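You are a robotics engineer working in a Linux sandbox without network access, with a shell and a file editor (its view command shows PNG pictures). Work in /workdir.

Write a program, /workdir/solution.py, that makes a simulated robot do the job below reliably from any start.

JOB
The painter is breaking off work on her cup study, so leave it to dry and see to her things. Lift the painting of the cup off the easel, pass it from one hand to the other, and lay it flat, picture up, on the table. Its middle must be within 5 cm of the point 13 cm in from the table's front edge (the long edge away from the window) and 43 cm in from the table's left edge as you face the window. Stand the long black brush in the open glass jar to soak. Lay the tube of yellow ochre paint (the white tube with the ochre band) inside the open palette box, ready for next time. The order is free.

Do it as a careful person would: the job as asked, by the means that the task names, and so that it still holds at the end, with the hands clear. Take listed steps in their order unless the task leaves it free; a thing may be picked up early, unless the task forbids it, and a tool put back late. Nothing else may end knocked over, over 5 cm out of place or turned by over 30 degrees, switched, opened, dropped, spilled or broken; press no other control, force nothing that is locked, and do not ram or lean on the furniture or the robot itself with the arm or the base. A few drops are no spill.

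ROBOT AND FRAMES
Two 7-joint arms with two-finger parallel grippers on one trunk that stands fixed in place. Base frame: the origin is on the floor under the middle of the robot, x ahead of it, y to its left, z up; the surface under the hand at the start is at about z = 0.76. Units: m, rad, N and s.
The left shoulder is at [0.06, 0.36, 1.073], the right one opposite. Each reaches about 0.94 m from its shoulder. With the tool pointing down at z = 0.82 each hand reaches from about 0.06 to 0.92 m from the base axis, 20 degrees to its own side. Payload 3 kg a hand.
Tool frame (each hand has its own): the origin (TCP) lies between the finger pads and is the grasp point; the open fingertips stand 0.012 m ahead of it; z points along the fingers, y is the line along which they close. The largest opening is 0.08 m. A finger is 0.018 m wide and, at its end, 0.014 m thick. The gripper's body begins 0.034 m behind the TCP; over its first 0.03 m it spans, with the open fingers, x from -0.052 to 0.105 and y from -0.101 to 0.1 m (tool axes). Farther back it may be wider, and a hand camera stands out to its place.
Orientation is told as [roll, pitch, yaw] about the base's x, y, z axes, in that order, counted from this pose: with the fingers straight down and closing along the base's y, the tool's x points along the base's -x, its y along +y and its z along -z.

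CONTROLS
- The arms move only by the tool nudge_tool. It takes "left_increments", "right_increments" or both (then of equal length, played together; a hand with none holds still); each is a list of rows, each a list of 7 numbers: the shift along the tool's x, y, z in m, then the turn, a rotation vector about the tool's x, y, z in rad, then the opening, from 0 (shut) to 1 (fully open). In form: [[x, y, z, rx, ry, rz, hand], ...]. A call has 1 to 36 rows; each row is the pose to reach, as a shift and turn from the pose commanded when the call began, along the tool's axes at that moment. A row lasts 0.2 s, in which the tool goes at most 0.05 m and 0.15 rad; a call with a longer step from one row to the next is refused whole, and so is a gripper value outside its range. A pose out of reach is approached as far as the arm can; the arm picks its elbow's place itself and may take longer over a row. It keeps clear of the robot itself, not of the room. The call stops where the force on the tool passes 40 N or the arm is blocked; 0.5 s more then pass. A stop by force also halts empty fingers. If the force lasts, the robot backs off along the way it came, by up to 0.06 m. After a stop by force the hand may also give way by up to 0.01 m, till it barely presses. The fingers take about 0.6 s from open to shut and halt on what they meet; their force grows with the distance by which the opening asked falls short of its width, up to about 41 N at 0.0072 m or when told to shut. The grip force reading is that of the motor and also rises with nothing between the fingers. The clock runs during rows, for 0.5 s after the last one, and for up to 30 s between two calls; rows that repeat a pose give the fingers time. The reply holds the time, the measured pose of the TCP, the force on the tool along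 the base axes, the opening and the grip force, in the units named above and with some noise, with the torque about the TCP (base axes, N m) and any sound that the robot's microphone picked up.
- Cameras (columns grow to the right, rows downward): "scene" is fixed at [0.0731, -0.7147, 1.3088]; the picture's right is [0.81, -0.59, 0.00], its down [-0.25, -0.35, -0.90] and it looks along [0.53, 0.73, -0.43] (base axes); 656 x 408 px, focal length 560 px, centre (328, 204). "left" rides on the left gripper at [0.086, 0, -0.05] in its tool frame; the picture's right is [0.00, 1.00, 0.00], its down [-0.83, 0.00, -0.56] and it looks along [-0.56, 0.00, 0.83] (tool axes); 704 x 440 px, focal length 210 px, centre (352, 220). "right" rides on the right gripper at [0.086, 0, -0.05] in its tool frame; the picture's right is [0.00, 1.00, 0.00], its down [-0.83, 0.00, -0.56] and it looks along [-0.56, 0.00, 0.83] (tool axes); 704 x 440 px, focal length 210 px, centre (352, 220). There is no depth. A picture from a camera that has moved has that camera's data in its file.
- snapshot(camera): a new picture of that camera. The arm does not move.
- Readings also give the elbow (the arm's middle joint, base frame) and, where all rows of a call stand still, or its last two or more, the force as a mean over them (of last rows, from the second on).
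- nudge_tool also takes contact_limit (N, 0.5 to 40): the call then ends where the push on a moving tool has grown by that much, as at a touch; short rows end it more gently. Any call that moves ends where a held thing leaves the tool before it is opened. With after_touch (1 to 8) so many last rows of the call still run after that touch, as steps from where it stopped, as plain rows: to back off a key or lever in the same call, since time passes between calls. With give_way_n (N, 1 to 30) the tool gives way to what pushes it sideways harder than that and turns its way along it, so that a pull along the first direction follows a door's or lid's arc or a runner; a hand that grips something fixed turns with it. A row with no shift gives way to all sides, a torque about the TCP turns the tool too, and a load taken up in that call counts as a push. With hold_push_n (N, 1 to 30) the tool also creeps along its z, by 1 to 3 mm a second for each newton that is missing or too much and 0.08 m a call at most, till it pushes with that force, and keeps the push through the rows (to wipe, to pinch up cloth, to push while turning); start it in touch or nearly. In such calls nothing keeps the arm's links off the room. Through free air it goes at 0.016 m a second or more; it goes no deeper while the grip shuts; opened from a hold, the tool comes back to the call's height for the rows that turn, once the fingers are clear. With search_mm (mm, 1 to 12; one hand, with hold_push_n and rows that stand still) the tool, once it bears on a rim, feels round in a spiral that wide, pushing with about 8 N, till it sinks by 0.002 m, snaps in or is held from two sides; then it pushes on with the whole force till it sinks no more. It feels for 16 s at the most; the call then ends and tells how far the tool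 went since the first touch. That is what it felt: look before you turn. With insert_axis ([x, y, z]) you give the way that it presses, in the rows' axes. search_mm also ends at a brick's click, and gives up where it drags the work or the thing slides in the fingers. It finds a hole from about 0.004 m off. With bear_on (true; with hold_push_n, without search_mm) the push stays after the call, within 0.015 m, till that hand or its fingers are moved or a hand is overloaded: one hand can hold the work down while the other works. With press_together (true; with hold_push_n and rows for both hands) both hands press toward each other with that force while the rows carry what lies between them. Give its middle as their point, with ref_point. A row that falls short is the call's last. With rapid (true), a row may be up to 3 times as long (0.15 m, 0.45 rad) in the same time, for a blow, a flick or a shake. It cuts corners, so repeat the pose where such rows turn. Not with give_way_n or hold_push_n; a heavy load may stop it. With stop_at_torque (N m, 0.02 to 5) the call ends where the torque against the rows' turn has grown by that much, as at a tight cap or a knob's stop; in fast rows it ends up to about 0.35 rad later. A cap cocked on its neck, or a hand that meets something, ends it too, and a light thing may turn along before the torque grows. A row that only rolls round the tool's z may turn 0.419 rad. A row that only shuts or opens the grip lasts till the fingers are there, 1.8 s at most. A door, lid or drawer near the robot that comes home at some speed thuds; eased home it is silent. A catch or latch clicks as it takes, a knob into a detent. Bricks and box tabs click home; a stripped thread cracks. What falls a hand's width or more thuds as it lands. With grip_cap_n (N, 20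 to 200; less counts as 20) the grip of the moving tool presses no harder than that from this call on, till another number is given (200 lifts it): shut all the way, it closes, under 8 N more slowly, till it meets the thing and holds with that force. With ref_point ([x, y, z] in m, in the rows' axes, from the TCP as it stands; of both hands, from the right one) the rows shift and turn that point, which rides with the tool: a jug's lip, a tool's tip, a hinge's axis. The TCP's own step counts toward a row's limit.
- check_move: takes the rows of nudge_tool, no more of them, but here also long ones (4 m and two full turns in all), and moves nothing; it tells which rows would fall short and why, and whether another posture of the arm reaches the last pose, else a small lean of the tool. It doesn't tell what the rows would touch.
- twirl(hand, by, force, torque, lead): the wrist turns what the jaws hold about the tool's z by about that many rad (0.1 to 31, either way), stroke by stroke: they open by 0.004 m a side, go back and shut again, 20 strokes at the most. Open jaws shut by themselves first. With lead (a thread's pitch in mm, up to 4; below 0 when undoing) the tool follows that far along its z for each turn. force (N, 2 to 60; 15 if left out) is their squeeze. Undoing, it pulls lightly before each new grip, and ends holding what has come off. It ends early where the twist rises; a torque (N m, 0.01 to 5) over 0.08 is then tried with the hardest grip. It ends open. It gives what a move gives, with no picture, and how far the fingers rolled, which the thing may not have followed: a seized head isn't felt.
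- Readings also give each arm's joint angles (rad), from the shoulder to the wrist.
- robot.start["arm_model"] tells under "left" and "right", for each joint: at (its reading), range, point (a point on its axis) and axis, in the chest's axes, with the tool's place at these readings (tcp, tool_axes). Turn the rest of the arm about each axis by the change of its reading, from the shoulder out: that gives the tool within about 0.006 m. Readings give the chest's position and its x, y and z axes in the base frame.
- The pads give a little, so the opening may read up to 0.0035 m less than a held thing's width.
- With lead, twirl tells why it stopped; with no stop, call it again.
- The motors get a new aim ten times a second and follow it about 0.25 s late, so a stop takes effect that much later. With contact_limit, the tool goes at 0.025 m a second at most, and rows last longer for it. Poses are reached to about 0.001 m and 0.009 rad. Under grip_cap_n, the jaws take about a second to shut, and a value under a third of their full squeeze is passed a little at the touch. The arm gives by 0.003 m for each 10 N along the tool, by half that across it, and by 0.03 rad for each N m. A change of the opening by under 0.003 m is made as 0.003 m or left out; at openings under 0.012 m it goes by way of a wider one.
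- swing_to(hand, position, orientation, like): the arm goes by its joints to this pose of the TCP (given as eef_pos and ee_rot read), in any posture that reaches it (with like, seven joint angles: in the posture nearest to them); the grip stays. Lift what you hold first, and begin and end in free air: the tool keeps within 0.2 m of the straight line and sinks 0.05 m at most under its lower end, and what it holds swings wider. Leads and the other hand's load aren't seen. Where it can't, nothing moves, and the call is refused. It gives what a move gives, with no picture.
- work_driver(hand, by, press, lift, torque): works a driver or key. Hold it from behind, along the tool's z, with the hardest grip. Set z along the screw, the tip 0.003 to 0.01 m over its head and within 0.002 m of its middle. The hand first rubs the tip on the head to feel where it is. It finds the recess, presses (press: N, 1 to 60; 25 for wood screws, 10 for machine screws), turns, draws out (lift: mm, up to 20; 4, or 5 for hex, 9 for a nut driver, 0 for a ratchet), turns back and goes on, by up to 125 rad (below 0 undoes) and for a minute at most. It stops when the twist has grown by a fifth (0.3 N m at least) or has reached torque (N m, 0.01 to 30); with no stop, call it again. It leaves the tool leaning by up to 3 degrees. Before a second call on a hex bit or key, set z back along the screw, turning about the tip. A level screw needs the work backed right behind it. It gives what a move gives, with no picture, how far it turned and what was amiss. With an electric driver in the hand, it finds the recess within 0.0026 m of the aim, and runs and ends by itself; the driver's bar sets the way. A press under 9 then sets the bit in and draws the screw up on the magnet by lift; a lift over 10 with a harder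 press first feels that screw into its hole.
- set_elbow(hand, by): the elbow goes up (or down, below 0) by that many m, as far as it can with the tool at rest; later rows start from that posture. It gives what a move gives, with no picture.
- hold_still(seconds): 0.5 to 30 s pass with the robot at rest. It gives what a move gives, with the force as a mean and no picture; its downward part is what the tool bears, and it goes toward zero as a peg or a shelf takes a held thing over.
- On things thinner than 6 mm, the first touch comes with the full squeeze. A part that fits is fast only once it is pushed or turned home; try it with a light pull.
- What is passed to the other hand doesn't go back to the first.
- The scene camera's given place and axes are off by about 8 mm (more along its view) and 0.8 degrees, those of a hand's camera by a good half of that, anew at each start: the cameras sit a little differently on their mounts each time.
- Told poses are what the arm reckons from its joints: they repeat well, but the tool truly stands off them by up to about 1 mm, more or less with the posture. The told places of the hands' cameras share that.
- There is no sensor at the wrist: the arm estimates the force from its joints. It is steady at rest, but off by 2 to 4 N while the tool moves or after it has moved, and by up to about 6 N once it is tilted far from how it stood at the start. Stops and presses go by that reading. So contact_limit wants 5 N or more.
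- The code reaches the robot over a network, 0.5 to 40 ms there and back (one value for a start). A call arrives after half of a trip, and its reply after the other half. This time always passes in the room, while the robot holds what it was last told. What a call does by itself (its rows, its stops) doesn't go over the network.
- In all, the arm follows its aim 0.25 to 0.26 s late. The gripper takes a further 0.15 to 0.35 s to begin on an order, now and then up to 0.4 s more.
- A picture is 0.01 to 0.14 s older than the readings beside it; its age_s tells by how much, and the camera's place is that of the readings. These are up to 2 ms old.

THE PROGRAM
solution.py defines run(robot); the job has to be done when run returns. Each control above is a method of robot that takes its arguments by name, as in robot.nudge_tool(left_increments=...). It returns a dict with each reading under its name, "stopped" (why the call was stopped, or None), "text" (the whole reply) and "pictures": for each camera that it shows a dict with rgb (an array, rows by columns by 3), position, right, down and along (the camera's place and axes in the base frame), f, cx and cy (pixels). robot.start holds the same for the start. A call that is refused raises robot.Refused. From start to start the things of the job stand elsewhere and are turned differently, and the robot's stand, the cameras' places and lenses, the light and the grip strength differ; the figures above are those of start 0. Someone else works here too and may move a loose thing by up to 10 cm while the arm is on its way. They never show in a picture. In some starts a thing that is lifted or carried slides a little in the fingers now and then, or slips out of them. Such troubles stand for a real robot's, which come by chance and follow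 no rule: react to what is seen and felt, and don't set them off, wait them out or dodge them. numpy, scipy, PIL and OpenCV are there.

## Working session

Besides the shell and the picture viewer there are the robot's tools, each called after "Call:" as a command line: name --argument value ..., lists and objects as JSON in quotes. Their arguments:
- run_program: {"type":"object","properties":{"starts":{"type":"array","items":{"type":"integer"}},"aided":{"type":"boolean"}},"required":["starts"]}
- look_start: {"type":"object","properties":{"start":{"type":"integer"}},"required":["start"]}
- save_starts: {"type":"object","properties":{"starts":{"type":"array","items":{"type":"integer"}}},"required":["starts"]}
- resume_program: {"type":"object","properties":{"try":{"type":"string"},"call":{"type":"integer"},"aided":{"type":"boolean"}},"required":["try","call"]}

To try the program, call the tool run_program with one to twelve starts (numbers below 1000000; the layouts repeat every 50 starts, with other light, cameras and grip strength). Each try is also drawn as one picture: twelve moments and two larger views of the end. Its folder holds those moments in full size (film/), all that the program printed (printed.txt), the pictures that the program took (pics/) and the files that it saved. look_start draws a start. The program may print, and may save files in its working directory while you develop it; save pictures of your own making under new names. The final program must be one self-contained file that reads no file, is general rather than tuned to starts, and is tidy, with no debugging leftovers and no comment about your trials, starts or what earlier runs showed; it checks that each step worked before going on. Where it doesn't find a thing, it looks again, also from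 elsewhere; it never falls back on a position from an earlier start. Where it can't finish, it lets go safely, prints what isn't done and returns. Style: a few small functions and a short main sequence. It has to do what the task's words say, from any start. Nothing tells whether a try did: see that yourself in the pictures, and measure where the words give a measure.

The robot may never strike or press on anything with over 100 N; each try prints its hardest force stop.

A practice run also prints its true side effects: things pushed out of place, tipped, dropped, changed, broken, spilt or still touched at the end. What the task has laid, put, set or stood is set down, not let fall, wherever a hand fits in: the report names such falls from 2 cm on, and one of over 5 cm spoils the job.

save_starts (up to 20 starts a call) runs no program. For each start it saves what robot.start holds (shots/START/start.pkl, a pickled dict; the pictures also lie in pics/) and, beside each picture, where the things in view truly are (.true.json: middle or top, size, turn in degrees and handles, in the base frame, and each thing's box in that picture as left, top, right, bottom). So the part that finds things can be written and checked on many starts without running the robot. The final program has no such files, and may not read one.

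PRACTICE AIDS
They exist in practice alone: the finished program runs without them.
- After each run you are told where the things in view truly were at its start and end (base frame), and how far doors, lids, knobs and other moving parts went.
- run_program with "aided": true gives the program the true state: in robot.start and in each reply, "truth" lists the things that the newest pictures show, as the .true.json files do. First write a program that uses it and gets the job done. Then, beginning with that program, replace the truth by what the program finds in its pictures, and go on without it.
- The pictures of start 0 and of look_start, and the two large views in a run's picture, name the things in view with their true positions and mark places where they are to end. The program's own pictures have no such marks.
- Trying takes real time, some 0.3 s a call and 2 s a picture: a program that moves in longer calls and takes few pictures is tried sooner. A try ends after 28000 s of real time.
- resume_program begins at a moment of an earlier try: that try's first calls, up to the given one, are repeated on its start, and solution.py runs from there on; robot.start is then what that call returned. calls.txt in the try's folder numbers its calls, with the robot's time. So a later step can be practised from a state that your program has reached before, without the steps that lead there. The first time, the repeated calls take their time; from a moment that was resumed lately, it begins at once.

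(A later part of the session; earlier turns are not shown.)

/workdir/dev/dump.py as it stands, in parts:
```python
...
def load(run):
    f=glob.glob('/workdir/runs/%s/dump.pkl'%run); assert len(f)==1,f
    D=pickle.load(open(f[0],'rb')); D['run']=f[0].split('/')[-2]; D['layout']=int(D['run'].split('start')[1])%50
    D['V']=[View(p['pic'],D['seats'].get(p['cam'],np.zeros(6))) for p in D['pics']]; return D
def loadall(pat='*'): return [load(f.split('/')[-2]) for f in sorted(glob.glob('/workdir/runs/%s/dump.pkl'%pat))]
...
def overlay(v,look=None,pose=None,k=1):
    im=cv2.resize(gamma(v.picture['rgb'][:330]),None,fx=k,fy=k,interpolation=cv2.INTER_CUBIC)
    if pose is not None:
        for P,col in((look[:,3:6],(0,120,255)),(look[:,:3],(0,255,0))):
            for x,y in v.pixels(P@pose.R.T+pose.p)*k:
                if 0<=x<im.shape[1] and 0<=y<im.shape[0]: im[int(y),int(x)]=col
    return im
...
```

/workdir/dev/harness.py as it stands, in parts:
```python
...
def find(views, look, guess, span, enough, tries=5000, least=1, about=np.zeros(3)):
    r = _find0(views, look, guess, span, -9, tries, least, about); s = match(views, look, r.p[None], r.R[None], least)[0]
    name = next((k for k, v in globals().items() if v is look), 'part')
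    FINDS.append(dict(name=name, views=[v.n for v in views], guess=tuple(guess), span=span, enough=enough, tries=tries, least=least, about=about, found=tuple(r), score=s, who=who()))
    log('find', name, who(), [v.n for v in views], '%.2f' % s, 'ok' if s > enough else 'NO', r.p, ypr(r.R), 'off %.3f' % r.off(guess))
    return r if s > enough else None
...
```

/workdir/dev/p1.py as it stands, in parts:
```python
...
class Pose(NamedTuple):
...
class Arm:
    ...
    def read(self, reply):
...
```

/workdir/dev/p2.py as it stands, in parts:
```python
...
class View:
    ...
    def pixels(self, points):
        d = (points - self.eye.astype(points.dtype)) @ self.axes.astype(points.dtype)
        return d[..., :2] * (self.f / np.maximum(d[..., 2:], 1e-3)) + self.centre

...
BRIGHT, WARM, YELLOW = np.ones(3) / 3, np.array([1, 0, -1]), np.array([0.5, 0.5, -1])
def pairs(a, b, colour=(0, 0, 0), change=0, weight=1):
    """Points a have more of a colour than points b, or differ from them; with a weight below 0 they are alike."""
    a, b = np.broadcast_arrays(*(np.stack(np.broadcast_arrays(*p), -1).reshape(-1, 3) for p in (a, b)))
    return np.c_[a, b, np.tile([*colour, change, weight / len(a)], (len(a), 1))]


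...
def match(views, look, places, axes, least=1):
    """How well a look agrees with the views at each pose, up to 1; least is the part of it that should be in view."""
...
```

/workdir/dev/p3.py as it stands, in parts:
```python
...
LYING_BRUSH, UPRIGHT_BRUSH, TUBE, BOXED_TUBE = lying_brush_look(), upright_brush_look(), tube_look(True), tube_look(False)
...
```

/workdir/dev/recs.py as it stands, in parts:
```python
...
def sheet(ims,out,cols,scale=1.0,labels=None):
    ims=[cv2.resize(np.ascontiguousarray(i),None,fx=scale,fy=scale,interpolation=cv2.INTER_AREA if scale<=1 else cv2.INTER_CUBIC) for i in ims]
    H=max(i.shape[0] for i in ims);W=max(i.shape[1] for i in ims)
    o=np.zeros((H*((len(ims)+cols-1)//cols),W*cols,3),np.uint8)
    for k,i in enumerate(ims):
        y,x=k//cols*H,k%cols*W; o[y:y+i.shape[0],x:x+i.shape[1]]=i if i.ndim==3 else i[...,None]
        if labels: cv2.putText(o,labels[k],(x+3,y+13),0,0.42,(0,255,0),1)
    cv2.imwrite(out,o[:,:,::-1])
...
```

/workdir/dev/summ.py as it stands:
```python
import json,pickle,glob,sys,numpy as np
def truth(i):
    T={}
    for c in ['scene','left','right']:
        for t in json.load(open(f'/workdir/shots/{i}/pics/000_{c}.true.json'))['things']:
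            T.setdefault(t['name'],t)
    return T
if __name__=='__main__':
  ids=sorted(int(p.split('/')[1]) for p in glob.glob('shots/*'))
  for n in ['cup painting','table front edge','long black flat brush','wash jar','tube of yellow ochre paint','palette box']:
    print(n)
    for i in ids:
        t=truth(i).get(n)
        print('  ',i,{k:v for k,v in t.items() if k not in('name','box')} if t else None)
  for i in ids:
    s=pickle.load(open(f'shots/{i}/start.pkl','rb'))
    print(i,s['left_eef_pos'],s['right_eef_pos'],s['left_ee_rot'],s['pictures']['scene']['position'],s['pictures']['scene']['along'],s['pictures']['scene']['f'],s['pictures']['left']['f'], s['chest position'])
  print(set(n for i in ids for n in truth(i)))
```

Call:
run_program --starts '[1519,1577,1640,1656,39,1746,1801]'

```text
start 1519: the program ran to its end; ended at 413 s after 304 calls; force stops 1, the hardest at 40 N; side effects: none; picture: runs/023_start1519/film.png
truly, at the start (base frame, m): cup painting middle [0.868, 0.122, 0.86], turned -74.0 degrees; table front edge top [0.48, -0.15, 0.76], turned -90.0 degrees; long black flat brush middle [0.37, -0.37, 0.764], turned 85.0 degrees; wash jar top [0.73, 0.33, 0.764], turned -90.0 degrees; tube of yellow ochre paint middle [0.95, -0.277, 0.767], turned -90.0 degrees; palette top [0.683, -0.197, 0.764], turned 180.0 degrees; varnish spray button middle [0.635, 0.635, 0.917], slid to -0.0 (shut 0.0, open 0.003); blob of yellow paint middle [0.561, -0.267, 0.773], slid to -0.0 (shut 0.0, open 0.002); blob of yellow ochre paint middle [0.621, -0.26, 0.773], slid to -0.0 (shut 0.0, open 0.002); palette box middle [0.683, -0.197, 0.777], turned 180.0 degrees; blob of white paint middle [0.705, -0.287, 0.775], slid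 to -0.0 (shut 0.0, open 0.002); blob of crimson paint middle [0.712, -0.269, 0.772], slid to -0.0 (shut 0.0, open 0.002); can of picture varnish middle [0.635, 0.635, 0.834], turned -90.0 degrees; blob of orange paint middle [0.74, -0.278, 0.776], slid to -0.0 (shut 0.0, open 0.002); blob of violet paint middle [0.782, -0.289, 0.774], slid to -0.0 (shut 0.0, open 0.002); blob of blue paint middle [0.819, -0.26, 0.774], slid to -0.0 (shut 0.0, open 0.002)
truly, at the end (base frame, m): cup painting middle [0.481, 0.246, 0.762], turned -90.0 degrees; table front edge top [0.48, -0.15, 0.76], turned -90.0 degrees; long black flat brush middle [0.757, 0.295, 0.897], turned 129.0 degrees; wash jar top [0.73, 0.33, 0.764], turned -90.0 degrees; tube of yellow ochre paint middle [0.95, -0.277, 0.767], turned -90.0 degrees; palette top [0.683, -0.197, 0.764], turned 180.0 degrees; can of picture varnish middle [0.635, 0.635, 0.834], turned -90.0 degrees; eraser middle [0.635, 0.3, 0.766], turned -80.0 degrees; brush wash jar middle [0.73, 0.33, 0.806], turned -90.0 degrees
truly, parts that move: varnish spray button slides from 0 (shut) to 3 (open) mm: -0 at the start, -0 to -0 on the way, -0 at the end; blob of yellow paint slides from 0 (shut) to 2 (open) mm: -0 at the start, -0 to -0 on the way, -0 at the end; blob of yellow ochre paint slides from 0 (shut) to 2 (open) mm: -0 at the start, -0 to -0 on the way, -0 at the end; blob of white paint slides from 0 (shut) to 2 (open) mm: -0 at the start, -0 to -0 on the way, -0 at the end; blob of crimson paint slides from 0 (shut) to 2 (open) mm: -0 at the start, -0 to -0 on the way, -0 at the end; blob of orange paint slides from 0 (shut) to 2 (open) mm: -0 at the start, -0 to -0 on the way, -0 at the end; blob of violet paint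 slides from 0 (shut) to 2 (open) mm: -0 at the start, -0 to -0 on the way, -0 at the end; blob of blue paint slides from 0 (shut) to 2 (open) mm: -0 at the start, -0 to -0 on the way, -0 at the end
T stow_tube no grip on the tube is within reach
T stow_tube no grip on the tube is within reach
T stow_tube no grip on the tube is within reach
Not done: laying the tube in the palette box (no grip on the tube is within reach)

start 1577: the program ran to its end; ended at 419 s after 305 calls; force stops 0; side effects: none; picture: runs/023_start1577/film.png
truly, at the start (base frame, m): cup painting middle [0.718, 0.073, 0.86], turned -74.0 degrees; table front edge top [0.33, -0.2, 0.76], turned -90.0 degrees; long black flat brush middle [0.276, -0.334, 0.764], turned 128.0 degrees; wash jar top [0.562, 0.238, 0.764], turned -178.0 degrees; tube of yellow ochre paint middle [0.8, -0.327, 0.767], turned -90.0 degrees; palette top [0.645, -0.295, 0.764], turned -90.0 degrees; varnish spray button middle [0.485, 0.585, 0.917], slid to -0.0 (shut 0.0, open 0.003); can of picture varnish middle [0.485, 0.585, 0.834], turned -90.0 degrees; red round brush middle [0.623, -0.504, 0.763], turned -1.0 degrees; work lamp head middle [0.696, -0.653, 1.246], turned to -35.0 degrees (shut -35.0, open 0.0); palette box middle [0.645, -0.295, 0.778], turned -90.0 degrees; blob of yellow ochre paint middle [0.707, -0.357, 0.774], slid to -0.0 (shut 0.0, open 0.002); blob of yellow paint middle [0.714, -0.417, 0.773], slid to -0.0 (shut 0.0, open 0.002); wide green brush middle [0.611, -0.544, 0.767], turned -3.0 degrees; blob of crimson paint middle [0.717, -0.266, 0.772], slid to -0.0 (shut 0.0, open 0.002); blank canvas panel middle [0.625, 0.44, 0.762], turned -88.0 degrees
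truly, at the end (base frame, m): cup painting middle [0.334, 0.196, 0.762], turned -90.0 degrees; table front edge top [0.33, -0.2, 0.76], turned -90.0 degrees; long black flat brush middle [0.586, 0.202, 0.898], turned 121.0 degrees; wash jar top [0.562, 0.238, 0.764], turned -178.0 degrees; tube of yellow ochre paint middle [0.602, -0.313, 0.777], turned -93.0 degrees; palette top [0.637, -0.29, 0.764], turned -93.0 degrees; varnish spray button middle [0.485, 0.585, 0.917], slid to -0.0 (shut 0.0, open 0.003); can of picture varnish middle [0.485, 0.585, 0.834], turned -90.0 degrees; work lamp head middle [0.696, -0.653, 1.246], turned to -35.0 degrees (shut -35.0, open 0.0); brush wash jar middle [0.562, 0.238, 0.806], turned -178.0 degrees; eraser middle [0.485, 0.25, 0.766], turned -80.0 degrees; blank canvas panel middle [0.625, 0.44, 0.762], turned -88.0 degrees; steel oil dipper middle [0.635, -0.625, 0.773], turned -90.0 degrees; wide green brush middle [0.611, -0.544, 0.767], turned -3.0 degrees; red round brush middle [0.623, -0.504, 0.763], turned -1.0 degrees; tube box lid middle [0.585, -0.85, 0.805], turned to -0.0 degrees (shut 0.0, open 105.0)
truly, parts that move: varnish spray button slides from 0 (shut) to 3 (open) mm: -0 at the start, -0 to -0 on the way, -0 at the end; work lamp head turns from -35 (shut) to 0 (open) degrees: -35 at the start, -35 to -35 on the way, -35 at the end; blob of yellow ochre paint slides from 0 (shut) to 2 (open) mm: -0 at the start, -0 to -0 on the way, -0 at the end; blob of yellow paint slides from 0 (shut) to 2 (open) mm: -0 at the start, -0 to -0 on the way, -0 at the end; blob of crimson paint slides from 0 (shut) to 2 (open) mm: -0 at the start, -0 to -0 on the way, -0 at the end; blob of white paint slides from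 0 (shut) to 2 (open) mm: -0 at the start, -0 to -0 on the way, -0 at the end; tube box lid turns from 0 (shut) to 105 (open) degrees: -0 at the start, -0 to -0 on the way, -0 at the end; remote pause key slides from 0 (shut) to 1 (open) mm: -0 at the start, -0 to -0 on the way, -0 at the end
T stow_tube the right hand met something
T stow_tube the right hand met something

start 1640: the program ran to its end; ended at 376 s after 266 calls; force stops 0; side effects: none; picture: runs/023_start1640/film.png
truly, at the start (base frame, m): cup painting middle [0.718, 0.123, 0.86], turned -74.0 degrees; table front edge top [0.33, -0.15, 0.76], turned -90.0 degrees; long black flat brush middle [0.416, -0.406, 0.764], turned -178.0 degrees; wash jar top [0.562, 0.317, 0.764], turned -156.0 degrees; tube of yellow ochre paint middle [0.8, -0.277, 0.767], turned -90.0 degrees; palette top [0.595, -0.213, 0.764], turned -91.0 degrees; table easel middle [0.724, 0.125, 0.842], turned -74.0 degrees; brush wash jar middle [0.562, 0.317, 0.806], turned -156.0 degrees; black paint rag middle [0.592, 0.107, 0.766], its own corners [[0.497, 0.234, 0.761], [0.53, -0.001, 0.762], [0.695, -0.005, 0.761], [0.655, 0.196, 0.77]], 71% lying open; blob of yellow paint middle [0.663, -0.335, 0.773], slid to -0.0 (shut 0.0, open 0.002); blob of yellow ochre paint middle [0.656, -0.275, 0.773], slid to -0.0 (shut 0.0, open 0.002); red round brush middle [0.623, -0.454, 0.763], turned -1.0 degrees; palette box middle [0.595, -0.213, 0.777], turned -91.0 degrees; wide green brush middle [0.611, -0.494, 0.767], turned -3.0 degrees; eraser middle [0.485, 0.3, 0.766], turned -80.0 degrees; remote back key middle [0.605, -0.009, 0.78], slid to -0.0 (shut 0.0, open 0.001)
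truly, at the end (base frame, m): cup painting middle [0.332, 0.249, 0.762], turned -90.0 degrees; table front edge top [0.33, -0.15, 0.76], turned -90.0 degrees; tube of yellow ochre paint middle [0.551, -0.238, 0.777], turned -90.0 degrees; palette top [0.595, -0.213, 0.764], turned -91.0 degrees; can of picture varnish middle [0.485, 0.635, 0.834], turned -90.0 degrees; work lamp head middle [0.696, -0.603, 1.246], turned to -35.0 degrees (shut -35.0, open 0.0); tube box lid middle [0.585, -0.8, 0.805], turned to -0.0 degrees (shut 0.0, open 105.0); steel oil dipper middle [0.635, -0.575, 0.773], turned -90.0 degrees; wooden tube box middle [0.585, -0.8, 0.78], turned -90.0 degrees; wide green brush middle [0.611, -0.494, 0.767], turned -3.0 degrees
truly, parts that move: blob of yellow paint slides from 0 (shut) to 2 (open) mm: -0 at the start, -0 to -0 on the way, -0 at the end; blob of yellow ochre paint slides from 0 (shut) to 2 (open) mm: -0 at the start, -0 to -0 on the way, -0 at the end; remote back key slides from 0 (shut) to 1 (open) mm: -0 at the start, -0 to -0 on the way, -0 at the end; blob of crimson paint slides from 0 (shut) to 2 (open) mm: -0 at the start, -0 to -0 on the way, -0 at the end; blob of white paint slides from 0 (shut) to 2 (open) mm: -0 at the start, -0 to -0 on the way, -0 at the end; work lamp head turns from -35 (shut) to 0 (open) degrees: -35 at the start, -35 to -35 on the way, -35 at the end; tube box lid turns from 0 (shut) to 105 (open) degrees: -0 at the start, -0 to -0 on the way, -0 at the end; varnish spray button slides from 0 (shut) to 3 (open) mm: -0 at the start, -0 to -0 on the way, -0 at the end

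start 1656: the program ran to its end; ended at 382 s after 266 calls; force stops 0; side effects: none; picture: runs/023_start1656/film.png
truly, at the start (base frame, m): cup painting middle [0.768, 0.073, 0.86], turned -74.0 degrees; table front edge top [0.38, -0.2, 0.76], turned -90.0 degrees; long black flat brush middle [0.345, -0.366, 0.764], turned 118.0 degrees; wash jar top [0.734, 0.268, 0.764], turned 103.0 degrees; tube of yellow ochre paint middle [0.85, -0.327, 0.767], turned -90.0 degrees; palette top [0.665, -0.281, 0.764], turned 88.0 degrees; table easel middle [0.774, 0.075, 0.842], turned -74.0 degrees; black paint rag middle [0.642, 0.057, 0.766], its own corners [[0.547, 0.184, 0.761], [0.58, -0.051, 0.762], [0.745, -0.055, 0.761], [0.705, 0.146, 0.77]], 71% lying open; blob of violet paint middle [0.569, -0.377, 0.774], slid to -0.0 (shut 0.0, open 0.002); blob of orange paint middle [0.582, -0.334, 0.776], slid to -0.0 (shut 0.0, open 0.002); blob of white paint middle [0.574, -0.3, 0.775], slid to -0.0 (shut 0.0, open 0.002); remote number one key middle [0.6, -0.058, 0.78], slid to -0.0 (shut 0.0, open 0.001); remote number four key middle [0.585, -0.058, 0.78], slid to -0.0 (shut 0.0, open 0.001); remote number seven key middle [0.57, -0.058, 0.78], slid to -0.0 (shut 0.0, open 0.001); remote volume up key middle [0.644, -0.06, 0.78], slid to -0.0 (shut 0.0, open 0.001); blob of crimson paint middle [0.592, -0.308, 0.772], slid to -0.0 (shut 0.0, open 0.002)
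truly, at the end (base frame, m): cup painting middle [0.385, 0.199, 0.762], turned -90.0 degrees; table front edge top [0.38, -0.2, 0.76], turned -90.0 degrees; long black flat brush middle [0.756, 0.23, 0.897], turned 121.0 degrees; wash jar top [0.734, 0.268, 0.764], turned 103.0 degrees; tube of yellow ochre paint middle [0.702, -0.259, 0.777], turned -90.0 degrees; palette top [0.665, -0.281, 0.764], turned 88.0 degrees; can of picture varnish middle [0.535, 0.585, 0.834], turned -90.0 degrees; eraser middle [0.535, 0.25, 0.766], turned -80.0 degrees; work lamp head middle [0.746, -0.653, 1.246], turned to -35.0 degrees (shut -35.0, open 0.0); blank canvas panel middle [0.675, 0.44, 0.762], turned -88.0 degrees; blob of blue paint middle [0.597, -0.414, 0.774], slid to -0.0 (shut 0.0, open 0.002); blob of violet paint middle [0.569, -0.377, 0.774], slid to -0.0 (shut 0.0, open 0.002)
truly, parts that move: blob of violet paint slides from 0 (shut) to 2 (open) mm: -0 at the start, -0 to -0 on the way, -0 at the end; blob of orange paint slides from 0 (shut) to 2 (open) mm: -0 at the start, -0 to -0 on the way, -0 at the end; blob of white paint slides from 0 (shut) to 2 (open) mm: -0 at the start, -0 to -0 on the way, -0 at the end; remote number one key slides from 0 (shut) to 1 (open) mm: -0 at the start, -0 to -0 on the way, -0 at the end; remote number four key slides from 0 (shut) to 1 (open) mm: -0 at the start, -0 to -0 on the way, -0 at the end; remote number seven key slides from 0 (shut) to 1 (open) mm: -0 at the start, -0 to -0 on the way, -0 at the end; remote volume up key slides from 0 (shut) to 1 (open) mm: -0 at the start, -0 to -0 on the way, -0 at the end; blob of crimson paint slides from 0 (shut) to 2 (open) mm: -0 at the start, -0 to -0 on the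 way, -0 at the end

start 39: the program ran to its end; ended at 340 s after 239 calls; force stops 0; side effects: none; picture: runs/023_start39/film.png
truly, at the start (base frame, m): cup painting middle [0.768, 0.122, 0.86], turned -74.0 degrees; table front edge top [0.38, -0.15, 0.76], turned -90.0 degrees; long black flat brush middle [0.364, -0.162, 0.764], turned 156.0 degrees; wash jar top [0.756, 0.327, 0.764], turned -175.0 degrees; tube of yellow ochre paint middle [0.85, -0.277, 0.767], turned -90.0 degrees; palette top [0.645, -0.213, 0.764], turned -91.0 degrees; palette box middle [0.645, -0.213, 0.777], turned -91.0 degrees; remote number zero key middle [0.555, -0.021, 0.78], slid to -0.0 (shut 0.0, open 0.001); remote number eight key middle [0.57, -0.021, 0.78], slid to -0.0 (shut 0.0, open 0.001); remote number five key middle [0.585, -0.021, 0.78], slid to -0.0 (shut 0.0, open 0.001); remote number seven key middle [0.57, -0.008, 0.78], slid to -0.0 (shut 0.0, open 0.001); blob of brown paint middle [0.659, -0.077, 0.773], slid to -0.0 (shut 0.0, open 0.002); remote number four key middle [0.585, -0.008, 0.78], slid to -0.0 (shut 0.0, open 0.001); blob of yellow ochre paint middle [0.706, -0.275, 0.773], slid to -0.0 (shut 0.0, open 0.002); blob of crimson paint middle [0.717, -0.184, 0.772], slid to -0.0 (shut 0.0, open 0.002); television remote middle [0.619, -0.021, 0.77], turned -90.0 degrees
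truly, at the end (base frame, m): cup painting middle [0.38, 0.249, 0.762], turned -89.0 degrees; table front edge top [0.38, -0.15, 0.76], turned -90.0 degrees; long black flat brush middle [0.785, 0.294, 0.897], turned 132.0 degrees; wash jar top [0.756, 0.327, 0.764], turned -175.0 degrees; tube of yellow ochre paint middle [0.611, -0.24, 0.777], turned -89.0 degrees; palette top [0.645, -0.213, 0.764], turned -91.0 degrees; varnish spray button middle [0.535, 0.635, 0.917], slid to -0.0 (shut 0.0, open 0.003); eraser middle [0.535, 0.3, 0.766], turned -80.0 degrees; work lamp head middle [0.746, -0.603, 1.246], turned to -35.0 degrees (shut -35.0, open 0.0); blank canvas panel middle [0.675, 0.49, 0.762], turned -88.0 degrees
truly, parts that move: remote number zero key slides from 0 (shut) to 1 (open) mm: -0 at the start, -0 to -0 on the way, -0 at the end; remote number eight key slides from 0 (shut) to 1 (open) mm: -0 at the start, -0 to -0 on the way, -0 at the end; remote number five key slides from 0 (shut) to 1 (open) mm: -0 at the start, -0 to -0 on the way, -0 at the end; remote number seven key slides from 0 (shut) to 1 (open) mm: -0 at the start, -0 to -0 on the way, -0 at the end; blob of brown paint slides from 0 (shut) to 2 (open) mm: -0 at the start, -0 to -0 on the way, -0 at the end; remote number four key slides from 0 (shut) to 1 (open) mm: -0 at the start, -0 to -0 on the way, -0 at the end; blob of yellow ochre paint slides from 0 (shut) to 2 (open) mm: -0 at the start, -0 to -0 on the way, -0 at the end; blob of crimson paint slides from 0 (shut) to 2 (open) mm: -0 at the start, -0 to -0 on the way, -0 at the end

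start 1746: the program ran to its end; ended at 324 s after 233 calls; force stops 0; side effects: none; picture: runs/023_start1746/film.png
truly, at the start (base frame, m): cup painting middle [0.768, 0.172, 0.86], turned -74.0 degrees; table front edge top [0.38, -0.1, 0.76], turned -90.0 degrees; long black flat brush middle [0.404, -0.084, 0.764], turned -65.0 degrees; wash jar top [0.757, 0.375, 0.764], turned 91.0 degrees; tube of yellow ochre paint middle [0.85, -0.227, 0.767], turned -90.0 degrees; palette top [0.645, -0.163, 0.764], turned -91.0 degrees; eraser middle [0.535, 0.35, 0.766], turned -80.0 degrees; black paint rag middle [0.642, 0.157, 0.766], its own corners [[0.547, 0.284, 0.761], [0.58, 0.049, 0.762], [0.745, 0.045, 0.761], [0.705, 0.245, 0.77]], 71% lying open; blob of yellow ochre paint middle [0.706, -0.225, 0.773], slid to -0.0 (shut 0.0, open 0.002); palette box middle [0.645, -0.163, 0.777], turned -91.0 degrees; remote number seven key middle [0.57, 0.042, 0.78], slid to -0.0 (shut 0.0, open 0.001); remote number zero key middle [0.555, 0.029, 0.78], slid to -0.0 (shut 0.0, open 0.001); remote number four key middle [0.585, 0.042, 0.78], slid to -0.0 (shut 0.0, open 0.001); blob of crimson paint middle [0.717, -0.134, 0.772], slid to -0.0 (shut 0.0, open 0.002); blob of white paint middle [0.735, -0.142, 0.775], slid to -0.0 (shut 0.0, open 0.002); blob of yellow paint middle [0.713, -0.286, 0.773], slid to -0.0 (shut 0.0, open 0.002)
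truly, at the end (base frame, m): cup painting middle [0.386, 0.298, 0.762], turned -90.0 degrees; table front edge top [0.38, -0.1, 0.76], turned -90.0 degrees; long black flat brush middle [0.787, 0.343, 0.897], turned 133.0 degrees; wash jar top [0.757, 0.375, 0.764], turned 91.0 degrees; tube of yellow ochre paint middle [0.61, -0.188, 0.777], turned -90.0 degrees; palette top [0.645, -0.163, 0.764], turned -91.0 degrees; can of picture varnish middle [0.535, 0.685, 0.834], turned -90.0 degrees; work lamp head middle [0.746, -0.553, 1.246], turned to -35.0 degrees (shut -35.0, open 0.0); tube box lid middle [0.634, -0.75, 0.805], turned to -0.0 degrees (shut 0.0, open 105.0)
truly, parts that move: blob of yellow ochre paint slides from 0 (shut) to 2 (open) mm: -0 at the start, -0 to -0 on the way, -0 at the end; remote number seven key slides from 0 (shut) to 1 (open) mm: -0 at the start, -0 to -0 on the way, -0 at the end; remote number zero key slides from 0 (shut) to 1 (open) mm: -0 at the start, -0 to -0 on the way, -0 at the end; remote number four key slides from 0 (shut) to 1 (open) mm: -0 at the start, -0 to -0 on the way, -0 at the end; blob of crimson paint slides from 0 (shut) to 2 (open) mm: -0 at the start, -0 to -0 on the way, -0 at the end; blob of white paint slides from 0 (shut) to 2 (open) mm: -0 at the start, -0 to -0 on the way, -0 at the end; blob of yellow paint slides from 0 (shut) to 2 (open) mm: -0 at the start, -0 to -0 on the way, -0 at the end; blob of orange paint slides from 0 (shut) to 2 (open) mm: -0 at the start, -0 to -0 on the way, -0 at the end

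start 1801: the program ran to its end; ended at 429 s after 307 calls; force stops 1, the hardest at 40 N; side effects: none; picture: runs/023_start1801/film.png
truly, at the start (base frame, m): cup painting middle [0.818, 0.072, 0.86], turned -74.0 degrees; table front edge top [0.43, -0.2, 0.76], turned -90.0 degrees; long black flat brush middle [0.429, -0.355, 0.764], turned -127.0 degrees; wash jar top [0.576, 0.442, 0.764], turned -33.0 degrees; tube of yellow ochre paint middle [0.9, -0.327, 0.767], turned -90.0 degrees; palette top [0.694, -0.263, 0.764], turned -91.0 degrees; eraser middle [0.585, 0.25, 0.766], turned -80.0 degrees; palette box middle [0.694, -0.263, 0.777], turned -91.0 degrees; remote number nine key middle [0.62, -0.084, 0.78], slid to -0.0 (shut 0.0, open 0.001); remote number zero key middle [0.605, -0.071, 0.78], slid to -0.0 (shut 0.0, open 0.001); remote number eight key middle [0.62, -0.071, 0.78], slid to -0.0 (shut 0.0, open 0.001); remote number seven key middle [0.62, -0.058, 0.78], slid to -0.0 (shut 0.0, open 0.001); black paint rag middle [0.692, 0.057, 0.766], its own corners [[0.597, 0.184, 0.761], [0.63, -0.051, 0.762], [0.795, -0.055, 0.761], [0.755, 0.145, 0.77]], 71% lying open; blob of yellow ochre paint middle [0.756, -0.325, 0.773], slid to -0.0 (shut 0.0, open 0.002); blob of brown paint middle [0.709, -0.127, 0.773], slid to -0.0 (shut 0.0, open 0.002); blob of crimson paint middle [0.767, -0.234, 0.772], slid to -0.0 (shut 0.0, open 0.002)
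truly, at the end (base frame, m): cup painting middle [0.431, 0.197, 0.762], turned -90.0 degrees; table front edge top [0.43, -0.2, 0.76], turned -90.0 degrees; long black flat brush middle [0.613, 0.418, 0.898], turned 144.0 degrees; wash jar top [0.576, 0.442, 0.764], turned -33.0 degrees; tube of yellow ochre paint middle [0.648, -0.28, 0.777], turned -32.0 degrees; palette top [0.692, -0.263, 0.764], turned -91.0 degrees; varnish spray button middle [0.585, 0.585, 0.917], slid to -0.0 (shut 0.0, open 0.003); brush wash jar middle [0.576, 0.442, 0.806], turned -33.0 degrees; can of picture varnish middle [0.585, 0.585, 0.834], turned -90.0 degrees; eraser middle [0.585, 0.25, 0.766], turned -80.0 degrees
truly, parts that move: remote number nine key slides from 0 (shut) to 1 (open) mm: -0 at the start, -0 to -0 on the way, -0 at the end; remote number zero key slides from 0 (shut) to 1 (open) mm: -0 at the start, -0 to -0 on the way, -0 at the end; remote number eight key slides from 0 (shut) to 1 (open) mm: -0 at the start, -0 to -0 on the way, -0 at the end; remote number seven key slides from 0 (shut) to 1 (open) mm: -0 at the start, -0 to -0 on the way, -0 at the end; blob of yellow ochre paint slides from 0 (shut) to 2 (open) mm: -0 at the start, -0 to -0 on the way, -0 at the end; blob of brown paint slides from 0 (shut) to 2 (open) mm: -0 at the start, -0 to -0 on the way, -0 at the end; blob of crimson paint slides from 0 (shut) to 2 (open) mm: -0 at the start, -0 to -0 on the way, -0 at the end; remote pause key slides from 0 (shut) to 1 (open) mm: -0 at the start, -0 to -0 on the way, -0 at the end
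T soak_brush the left hand missed its grip
T stow_tube the left hand stopped short
```

```bash
cd /workdir; for s in 1519 1801 1577; do echo == $s; grep -B3 -A1 -E "TROUBLE|passed its" runs/023_start$s/log.txt | grep -v "reaches r pick_tube" | cut -c1-175 | head -24; done; grep -c "reaches r pick_tube" runs/023_start1519/log.txt; grep -E "part|pass_p" runs/023_start1640/log.txt runs/023_start39/log.txt | cut -c1-170
```

```text
== 1519
 230.4 find BOX find_box:556 [25, 26] 0.69 ok [ 0.685 -0.198  0.77 ] [   0.    0. -180.] off 0.414
 237.7 find LYING_BRUSH find_brush:591 [27, 28] 0.89 ok [0.443 0.072 0.765] [  0.   0. -90.] off 0.488
 252.7 find LYING_BRUSH pick_brush:620 [29] 0.70 ok [0.444 0.072 0.765] [  0.    0.  -90.5] off 0.002
 256.7   STOP left pick_brush:623 stopped in row 10 (left hand): the force on the tool passed its limit  [ 0.442 -0.143  0.773] o 0.035
 256.7   feel l pick_brush:623 True [ 0.442 -0.143  0.773] o 0.035 q [ 0.65  0.74  0.28  1.86 -0.34  0.6  -0.44]
--
 314.6 find BOX find_box:556 [35, 36] 0.69 ok [ 0.685 -0.198  0.77 ] [  0.    0.  179.5] off 0.413
 321.4 find TUBE stow_tube:746 [37, 38] 0.64 ok [ 0.95  -0.277  0.767] [  0.    0.  -88.5] off 0.406
 328.7 find TUBE stow_tube:749 [39] 0.83 ok [ 0.952 -0.277  0.767] [  0.    0.  -87.4] off 0.004
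 332.5 TROUBLE no grip on the tube is within reach
 344.7 == stow_tube
 350.9 find BOX find_box:556 [40, 41] 0.70 ok [ 0.684 -0.197  0.77 ] [  0.    0.  179.8] off 0.413
 356.8 find TUBE stow_tube:746 [42, 43] 0.63 ok [ 0.95  -0.276  0.767] [  0.    0.  -89.9] off 0.408
 363.0 find TUBE stow_tube:749 [44] 0.83 ok [ 0.951 -0.276  0.767] [  0.    0.  -86.7] off 0.007
 366.6 TROUBLE no grip on the tube is within reach
 378.2 == stow_tube
 384.4 find BOX find_box:556 [45, 46] 0.72 ok [ 0.685 -0.198  0.77 ] [  0.    0.  179.5] off 0.414
 390.3 find TUBE stow_tube:746 [47, 48] 0.63 ok [ 0.95  -0.276  0.767] [  0.   0. -89.] off 0.407
 397.3 find TUBE stow_tube:749 [49] 0.83 ok [ 0.951 -0.277  0.767] [  0.    0.  -87.2] off 0.005
 400.9 TROUBLE no grip on the tube is within reach
== 1801
 194.0 find LYING_BRUSH find_brush:591 [22, 23] 0.85 ok [ 0.336 -0.48   0.765] [ 0.   0.  53.5] off 0.282
 209.2 find LYING_BRUSH pick_brush:620 [24] 0.55 ok [ 0.338 -0.48   0.765] [ 0.   0.  53.8] off 0.002
 213.6   feel l pick_brush:623 False [ 0.466 -0.306  0.773] o 0.0352 q [ 0.84  1.21  0.34  0.95 -0.37  1.03 -1.04]
 214.6   STOP left grasp:215 stopped in row 1 (left hand): the force on the tool passed its limit a [ 0.465 -0.306  0.773] o 0.0172
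 216.4 TROUBLE the left hand missed its grip
 227.5 == soak_brush
--
 337.3 find BOX find_box:556 [37, 38] 0.76 ok [ 0.695 -0.263  0.77 ] [  0.    0.  -90.8] off 0.255
 343.2 find TUBE stow_tube:746 [39, 40] 0.63 ok [ 0.899 -0.327  0.767] [  0.    0.  -89.7] off 0.370
 349.5 find TUBE stow_tube:749 [41] 0.81 ok [ 0.902 -0.328  0.767] [  0.    0.  -89.3] off 0.003
 354.0 TROUBLE the left hand stopped short
 366.1 == stow_tube
== 1577
 294.1 find TUBE pick_tube:735 [35] 0.89 ok [ 0.797 -0.324  0.767] [  0.    0.  -94.4] off 0.003
 297.0   STOP right pick_tube:738 stopped in row 6 (right hand): the force on the tool changed by as muc [ 0.795 -0.377  0.806] o 0.0246
 297.0   feel r pick_tube:738 True [ 0.795 -0.377  0.806] o 0.0246 q [ 0.13  0.93 -0.2   1.35  0.21  0.88  1.52]
 297.0 TROUBLE the right hand met something
 310.3 == stow_tube
--
 341.6 find TUBE pick_tube:735 [41] 0.89 ok [ 0.797 -0.326  0.767] [  0.    0.  -94.7] off 0.001
 344.3   STOP right pick_tube:738 stopped in row 4 (right hand): the force on the tool changed by as muc [ 0.794 -0.379  0.806] o 0.0238
 344.3   feel r pick_tube:738 True [ 0.794 -0.379  0.806] o 0.0238 q [ 0.1   0.93 -0.17  1.35  0.17  0.88  1.54]
 344.3 TROUBLE the right hand met something
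 358.4 == stow_tube
0
runs/023_start1640/log.txt: 103.5 find PAINTING pass_painting:501 [14] 0.90 ok [0.462 0.076 0.97 ] [  0.2   0.1 -68.4] off 0.004
runs/023_start1640/log.txt: 112.7   grasp r pass_painting:505 None [ 0.497 -0.016  0.969] o 0.0039 q [-0.06  0.48  0.36  2.13  1.39  1.49 -0.99]
runs/023_start1640/log.txt: 306.3 find part stand_brush:679 [34] 0.72 ok [0.555 0.348 0.766] [  46.1  -58.1 -107.3] off 0.056
runs/023_start39/log.txt: 102.0 find PAINTING pass_painting:501 [14] 0.93 ok [0.464 0.078 0.971] [ -0.4   0.3 -67.7] off 0.005
runs/023_start39/log.txt: 111.1   grasp r pass_painting:505 None [ 0.5   -0.012  0.97 ] o 0.0037 q [-0.1   0.5   0.42  2.1   1.36  1.48 -0.97]
runs/023_start39/log.txt: 256.1 find part stand_brush:679 [29] 0.63 ok [0.754 0.35  0.762] [  50.7  -62.8 -110.3] off 0.055
```

```bash
cd /workdir && grep -E " 25[0-9]\.[0-9] s" runs/023_start1519/calls.txt | tr '\n' ';'; echo; grep -E " 21[0-6]\.[0-9] s" runs/023_start1801/calls.txt | tr '\n' ';'; cat > solution.py <<'E'
def run(robot):
    t = robot.start["text"].split("\n")
    print("\n".join(l for l in t if not l.startswith(("right", "chest")))[:900])
    robot.snapshot(camera="left")
    r = robot.hold_still(seconds=0.5)
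    print(r["left_eef_pos"], r["left_contact_force"])
E
```

```text
182 251.7 s nudge_tool;183 252.7 s hold_still;184 252.7 s snapshot;185 254.0 s nudge_tool;186 256.7 s nudge_tool;187 258.3 s nudge_tool;188 259.8 s nudge_tool;
154 210.4 s nudge_tool;155 213.6 s nudge_tool;156 214.6 s nudge_tool;157 216.4 s nudge_tool;
```

Call:
resume_program --try "023_start1801" --call 156

```text
start 1801: the program ran to its end; ended at 216 s after 2 calls; force stops 1, the hardest at 40 N; side effects: none; picture: runs/024_start1801/film.png
truly, at the start (base frame, m): cup painting middle [0.818, 0.072, 0.86], turned -74.0 degrees; table front edge top [0.43, -0.2, 0.76], turned -90.0 degrees; long black flat brush middle [0.429, -0.355, 0.764], turned -127.0 degrees; wash jar top [0.576, 0.442, 0.764], turned -33.0 degrees; tube of yellow ochre paint middle [0.9, -0.327, 0.767], turned -90.0 degrees; palette top [0.694, -0.263, 0.764], turned -91.0 degrees; eraser middle [0.585, 0.25, 0.766], turned -80.0 degrees; palette box middle [0.694, -0.263, 0.777], turned -91.0 degrees; remote number nine key middle [0.62, -0.084, 0.78], slid to -0.0 (shut 0.0, open 0.001); remote number zero key middle [0.605, -0.071, 0.78], slid to -0.0 (shut 0.0, open 0.001); remote number eight key middle [0.62, -0.071, 0.78], slid to -0.0 (shut 0.0, open 0.001); remote number seven key middle [0.62, -0.058, 0.78], slid to -0.0 (shut 0.0, open 0.001); black paint rag middle [0.692, 0.057, 0.766], its own corners [[0.597, 0.184, 0.761], [0.63, -0.051, 0.762], [0.795, -0.055, 0.761], [0.755, 0.145, 0.77]], 71% lying open; blob of yellow ochre paint middle [0.756, -0.325, 0.773], slid to -0.0 (shut 0.0, open 0.002); blob of brown paint middle [0.709, -0.127, 0.773], slid to -0.0 (shut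 0.0, open 0.002); blob of crimson paint middle [0.767, -0.234, 0.772], slid to -0.0 (shut 0.0, open 0.002)
truly, at the end (base frame, m): cup painting middle [0.431, 0.197, 0.762], turned -90.0 degrees; table front edge top [0.43, -0.2, 0.76], turned -90.0 degrees; long black flat brush middle [0.429, -0.355, 0.764], turned -126.0 degrees; wash jar top [0.576, 0.442, 0.764], turned -33.0 degrees; tube of yellow ochre paint middle [0.9, -0.327, 0.767], turned -90.0 degrees; palette top [0.694, -0.263, 0.764], turned -91.0 degrees; palette box middle [0.694, -0.263, 0.777], turned -91.0 degrees; blob of yellow ochre paint middle [0.756, -0.325, 0.773], slid to -0.0 (shut 0.0, open 0.002); blob of brown paint middle [0.709, -0.127, 0.773], slid to -0.0 (shut 0.0, open 0.002); blob of yellow paint middle [0.763, -0.386, 0.773], slid to -0.0 (shut 0.0, open 0.002); television remote middle [0.669, -0.071, 0.77], turned -90.0 degrees; blob of white paint middle [0.785, -0.242, 0.775], slid to -0.0 (shut 0.0, open 0.002); blob of orange paint middle [0.776, -0.207, 0.776], slid to -0.0 (shut 0.0, open 0.002); red round brush middle [0.723, -0.504, 0.763], turned -2.0 degrees; blob of blue paint middle [0.758, -0.128, 0.774], slid to -0.0 (shut 0.0, open 0.002); blob of violet paint middle [0.788, -0.165, 0.774], slid to -0.0 (shut 0.0, open 0.002)
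truly, parts that move: remote number nine key slides from 0 (shut) to 1 (open) mm: -0 at the start, -0 to -0 on the way, -0 at the end; remote number zero key slides from 0 (shut) to 1 (open) mm: -0 at the start, -0 to -0 on the way, -0 at the end; remote number eight key slides from 0 (shut) to 1 (open) mm: -0 at the start, -0 to -0 on the way, -0 at the end; remote number seven key slides from 0 (shut) to 1 (open) mm: -0 at the start, -0 to -0 on the way, -0 at the end; blob of yellow ochre paint slides from 0 (shut) to 2 (open) mm: -0 at the start, -0 to -0 on the way, -0 at the end; blob of brown paint slides from 0 (shut) to 2 (open) mm: -0 at the start, -0 to -0 on the way, -0 at the end; blob of crimson paint slides from 0 (shut) to 2 (open) mm: -0 at the start, -0 to -0 on the way, -0 at the end; remote pause key slides from 0 (shut) to 1 (open) mm: -0 at the start, -0 to -0 on the way, -0 at the end
time_s: 214.6
left_eef_pos: [0.465, -0.306, 0.7724]
left_ee_rot: [-0.002, 0.0, -2.205]
left_contact_force: [-2.3, 1.3, -1.3]
left_mean force: [1.99, 1.44, 5.71]
left_wrist_torque: [-0.12, -0.11, -0.05]
left_opening: 0.0172
left_finger_force: 0.0
left_joint angles: [0.84, 1.215, 0.342, 0.944, -0.372, 1.035, -1.044]
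left_elbow: [0.255, 0.1008, 1.1101]
left joints allow a turn about the tool's z of: [2.618, -3.316]
stops so far: 1, the hardest at 40 N
stopped in row 1 (left hand): the force on the tool passed its limit at 40 N (the readings are from after the stop); the commanded pose is now the measured one
[0.4654, -0.306, 0.7724] [-0.3, -0.1, -0.9]
```

```bash
cd /workdir && cat > /tmp/t4.py <<'E'
exec(open('/workdir/dev/dump.py').read().split("if __name__")[0])
ims=[];lab=[]
for r in ('023_start39','023_start1640','022_start1338','020_start703'):
    D=load(r); f=[f for f in D['finds'] if f['name']=='part'][0]; v=D['V'][f['views'][0]]
    ims.append(overlay(v,UPRIGHT_BRUSH[UPRIGHT_BRUSH[:,0]>.105],Pose(*f['found']),2)[:,300:1100]); lab.append('%s %.2f'%(r,f['score']))
sheet(ims,'/workdir/view/a.png',2,.8,lab)
E
python /tmp/t4.py
```

```text
(no output)
```

View /workdir/view/a.png

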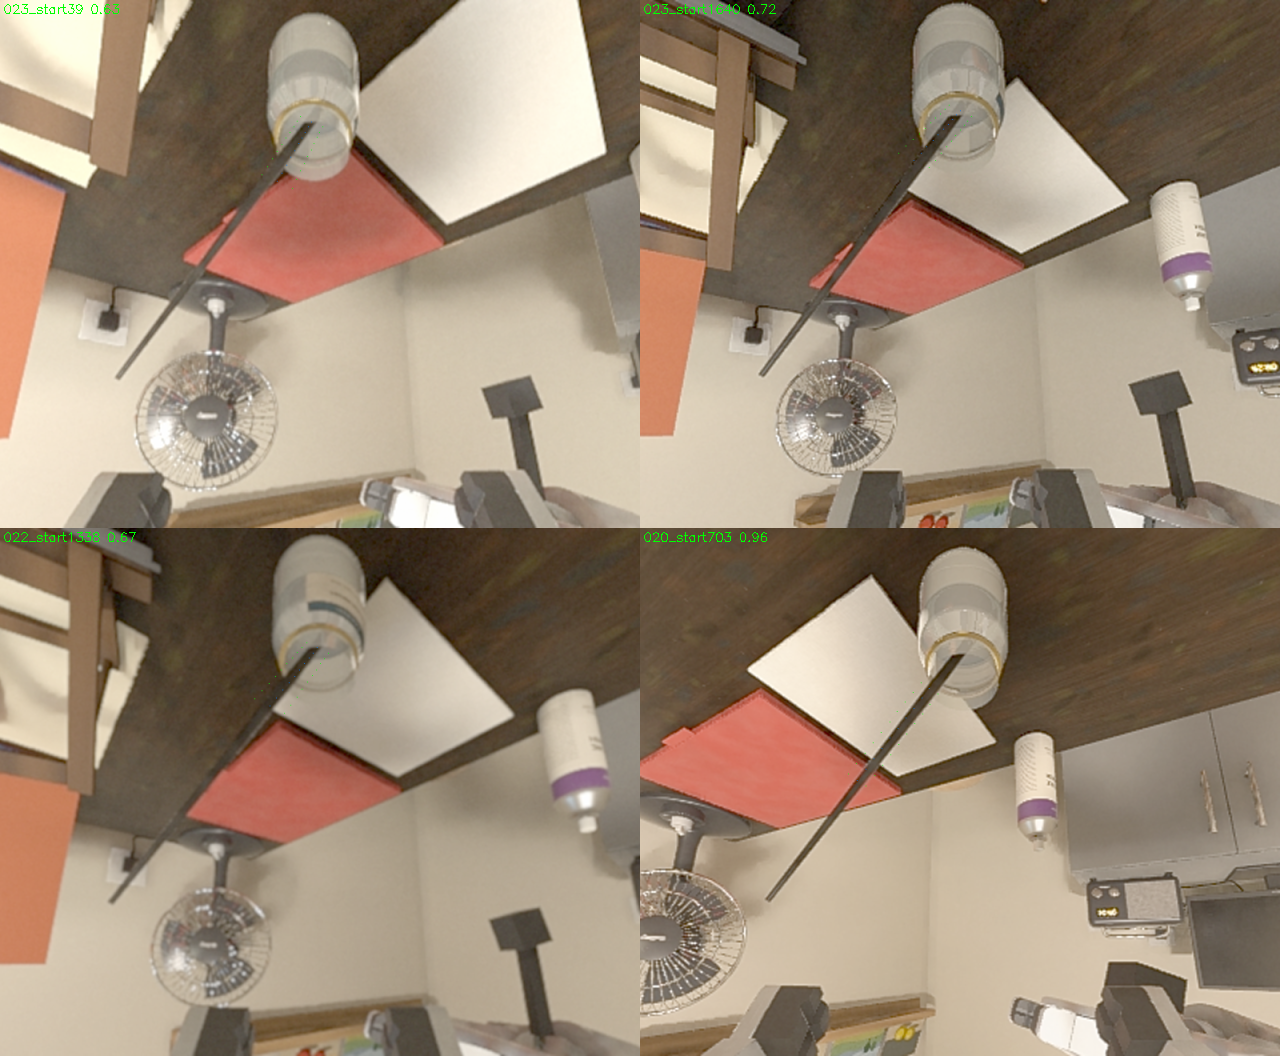

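```bash
cd /workdir && cat > /tmp/t4.py <<'E'
exec(open('/workdir/dev/dump.py').read().split("if __name__")[0])
def look(a,b,g):
    h=np.linspace(a,b,24)
    return np.vstack([pairs((h,0,s),(h,0,0),1.5*BRIGHT,change=0.5,weight=2) for s in (g,-g)]+[pairs((h,0,g),(h,0,-g),change=2,weight=-1)])
L=[look(.1,.29,.008),look(.1,.29,.006)]; out=[]
for D in loadall('02[023]_*'):
    F=D['finds']; f=[f for f in F if f['name']=='part']
    if not f: continue
    f=f[0]; e=[g for g in F if g['name']=='JAR' and 'stand' in g['who']][0]
    row=[]
    for l in L:
        for g in (f,e):
            v=[D['V'][g['views'][0]]]; p=find(v,l,Pose(*f['guess']),[0,.01,.015,0,12,25],-9,least=.7); row.append(match(v,l,p.p[None],p.R[None],.7)[0])
    out.append(row)
out=np.array(out); print(out.min(0),np.median(out,0),out.max(0))
E
python /tmp/t4.py
```

```text
[0.42  0.236 0.436 0.224] [0.727 0.311 0.719 0.296] [0.912 0.401 0.912 0.385]
```

```bash
cd /workdir && cat > /tmp/t4.py <<'E'
exec(open('/workdir/dev/dump.py').read().split("if __name__")[0])
def look(a,b,g,k):
    h=np.linspace(a,b,24)
    return np.vstack([pairs((h,0,s),(h,0,0),k*BRIGHT,change=0.5,weight=2) for s in (g,-g)]+[pairs((h,0,g),(h,0,-g),change=2,weight=-.5)])
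L=[look(.1,.3,.008,1.5),look(.2,.3,.008,1.5),look(.1,.3,.008,3)]; out=[]
for D in loadall('02[023]_*'):
    F=D['finds']; f=[f for f in F if f['name']=='part']
    if not f: continue
    f=f[0]; e=[g for g in F if g['name']=='JAR' and 'stand' in g['who']][0]
    row=[]
    for l in L:
        for g in (f,e):
            v=[D['V'][g['views'][0]]]; p=find(v,l,Pose(*f['guess']),[0.01,0,.02,0,20,0],-9,least=.7); row.append(match(v,l,p.p[None],p.R[None],.7)[0])
    out.append(row)
out=np.array(out); print(out.min(0),np.median(out,0),out.max(0),sep='\n'); print(np.sort(out[:,0]))
E
python /tmp/t4.py
```

```text
[0.426 0.16  0.575 0.213 0.46  0.188]
[0.768 0.351 0.841 0.44  0.811 0.384]
[0.943 0.45  0.967 0.524 0.951 0.49 ]
[0.426 0.49  0.533 0.579 0.634 0.639 0.696 0.709 0.752 0.759 0.765 0.771 0.787 0.797 0.798 0.808 0.842 0.89  0.913 0.916 0.92  0.943]
```

```bash
cd /workdir && cat > /tmp/t4.py <<'E'
exec(open('/workdir/dev/dump.py').read().split("if __name__")[0])
def look(a,b,g,k):
    h=np.linspace(a,b,24)
    return np.vstack([pairs((h,0,s),(h,0,0),k*BRIGHT,change=0.5,weight=2) for s in (g,-g)]+[pairs((h,0,g),(h,0,-g),change=2,weight=-.5)])
l=look(.1,.3,.008,1.5); out=[]
for D in loadall('02[023]_*'):
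    F=D['finds']; f=[f for f in F if f['name']=='part']
    if not f: continue
    f=f[0]; v=[D['V'][f['views'][0]]]; p=find(v,l,Pose(*f['guess']),[0.01,0,.02,0,20,0],-9,least=.7); s=match(v,l,p.p[None],p.R[None],.7)[0]
    im=overlay(v[0],None,None,1).copy()
    for x,y in v[0].pixels(l[:24,3:6]@p.R.T+p.p): cv2.circle(im,(int(x),int(y)),1,(0,255,0))
    out.append((s,D['run'],im[:290,130:480]))
out.sort(key=lambda o:o[0]); sheet([o[2] for o in out[:3]],'/workdir/view/a.png',3,1.2,['%.2f %s'%o[:2] for o in out[:3]])
E
python /tmp/t4.py
```

```text
(no output)
```

View /workdir/view/a.png

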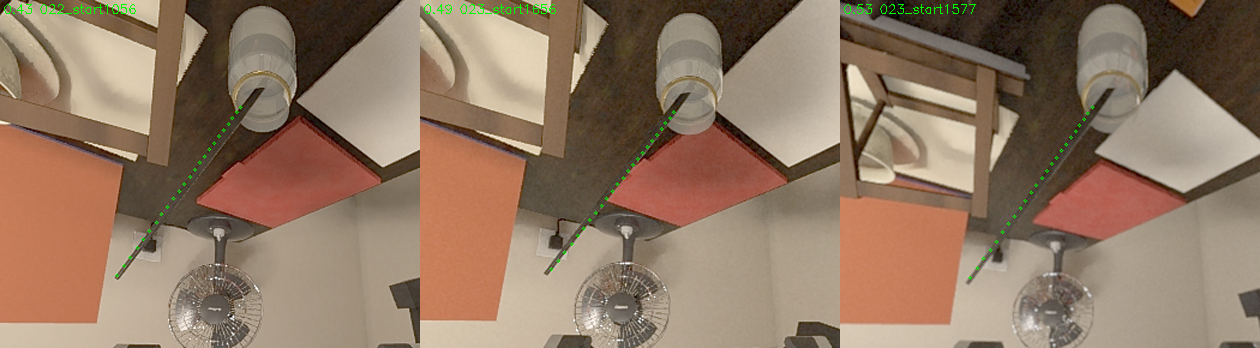

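```bash
cd /workdir && cat > /tmp/t4.py <<'E'
exec(open('/workdir/dev/dump.py').read().split("if __name__")[0])
h=np.linspace(.08,.3,30); l=np.vstack([pairs((h,0,s),(h,0,0),2*BRIGHT) for s in (.008,-.008)]); out=[]
for D in loadall('02[023]_*'):
    F=D['finds']; f=[f for f in F if f['name']=='part']
    if not f: continue
    f=f[0]; e=[g for g in F if g['name']=='JAR' and 'stand' in g['who']][0]
    v,w=D['V'][f['views'][0]],D['V'][e['views'][0]]; row=[]
    v.tone=v.tone-w.tone
    for k in (1,-1):
        p=find([v],l,Pose(*f['guess']),[0.01,0,.02,0,25,0],-9,least=.7); row.append(match([v],l,p.p[None],p.R[None],.7)[0]); v.tone=-v.tone
        v.tone=np.roll(v.tone,200,1)
    out.append(row)
out=np.array(out); print(np.sort(out[:,0]),np.sort(out[:,1]),sep='\n')
E
python /tmp/t4.py
```

```text
[0.451 0.509 0.584 0.609 0.689 0.721 0.742 0.771 0.816 0.847 0.848 0.872 0.882 0.896 0.898 0.908 0.918 0.929 0.945 0.966 0.976 0.978]
[0.063 0.063 0.081 0.083 0.084 0.088 0.09  0.098 0.107 0.107 0.111 0.12  0.132 0.135 0.138 0.145 0.157 0.161 0.179 0.203 0.228 0.242]
```

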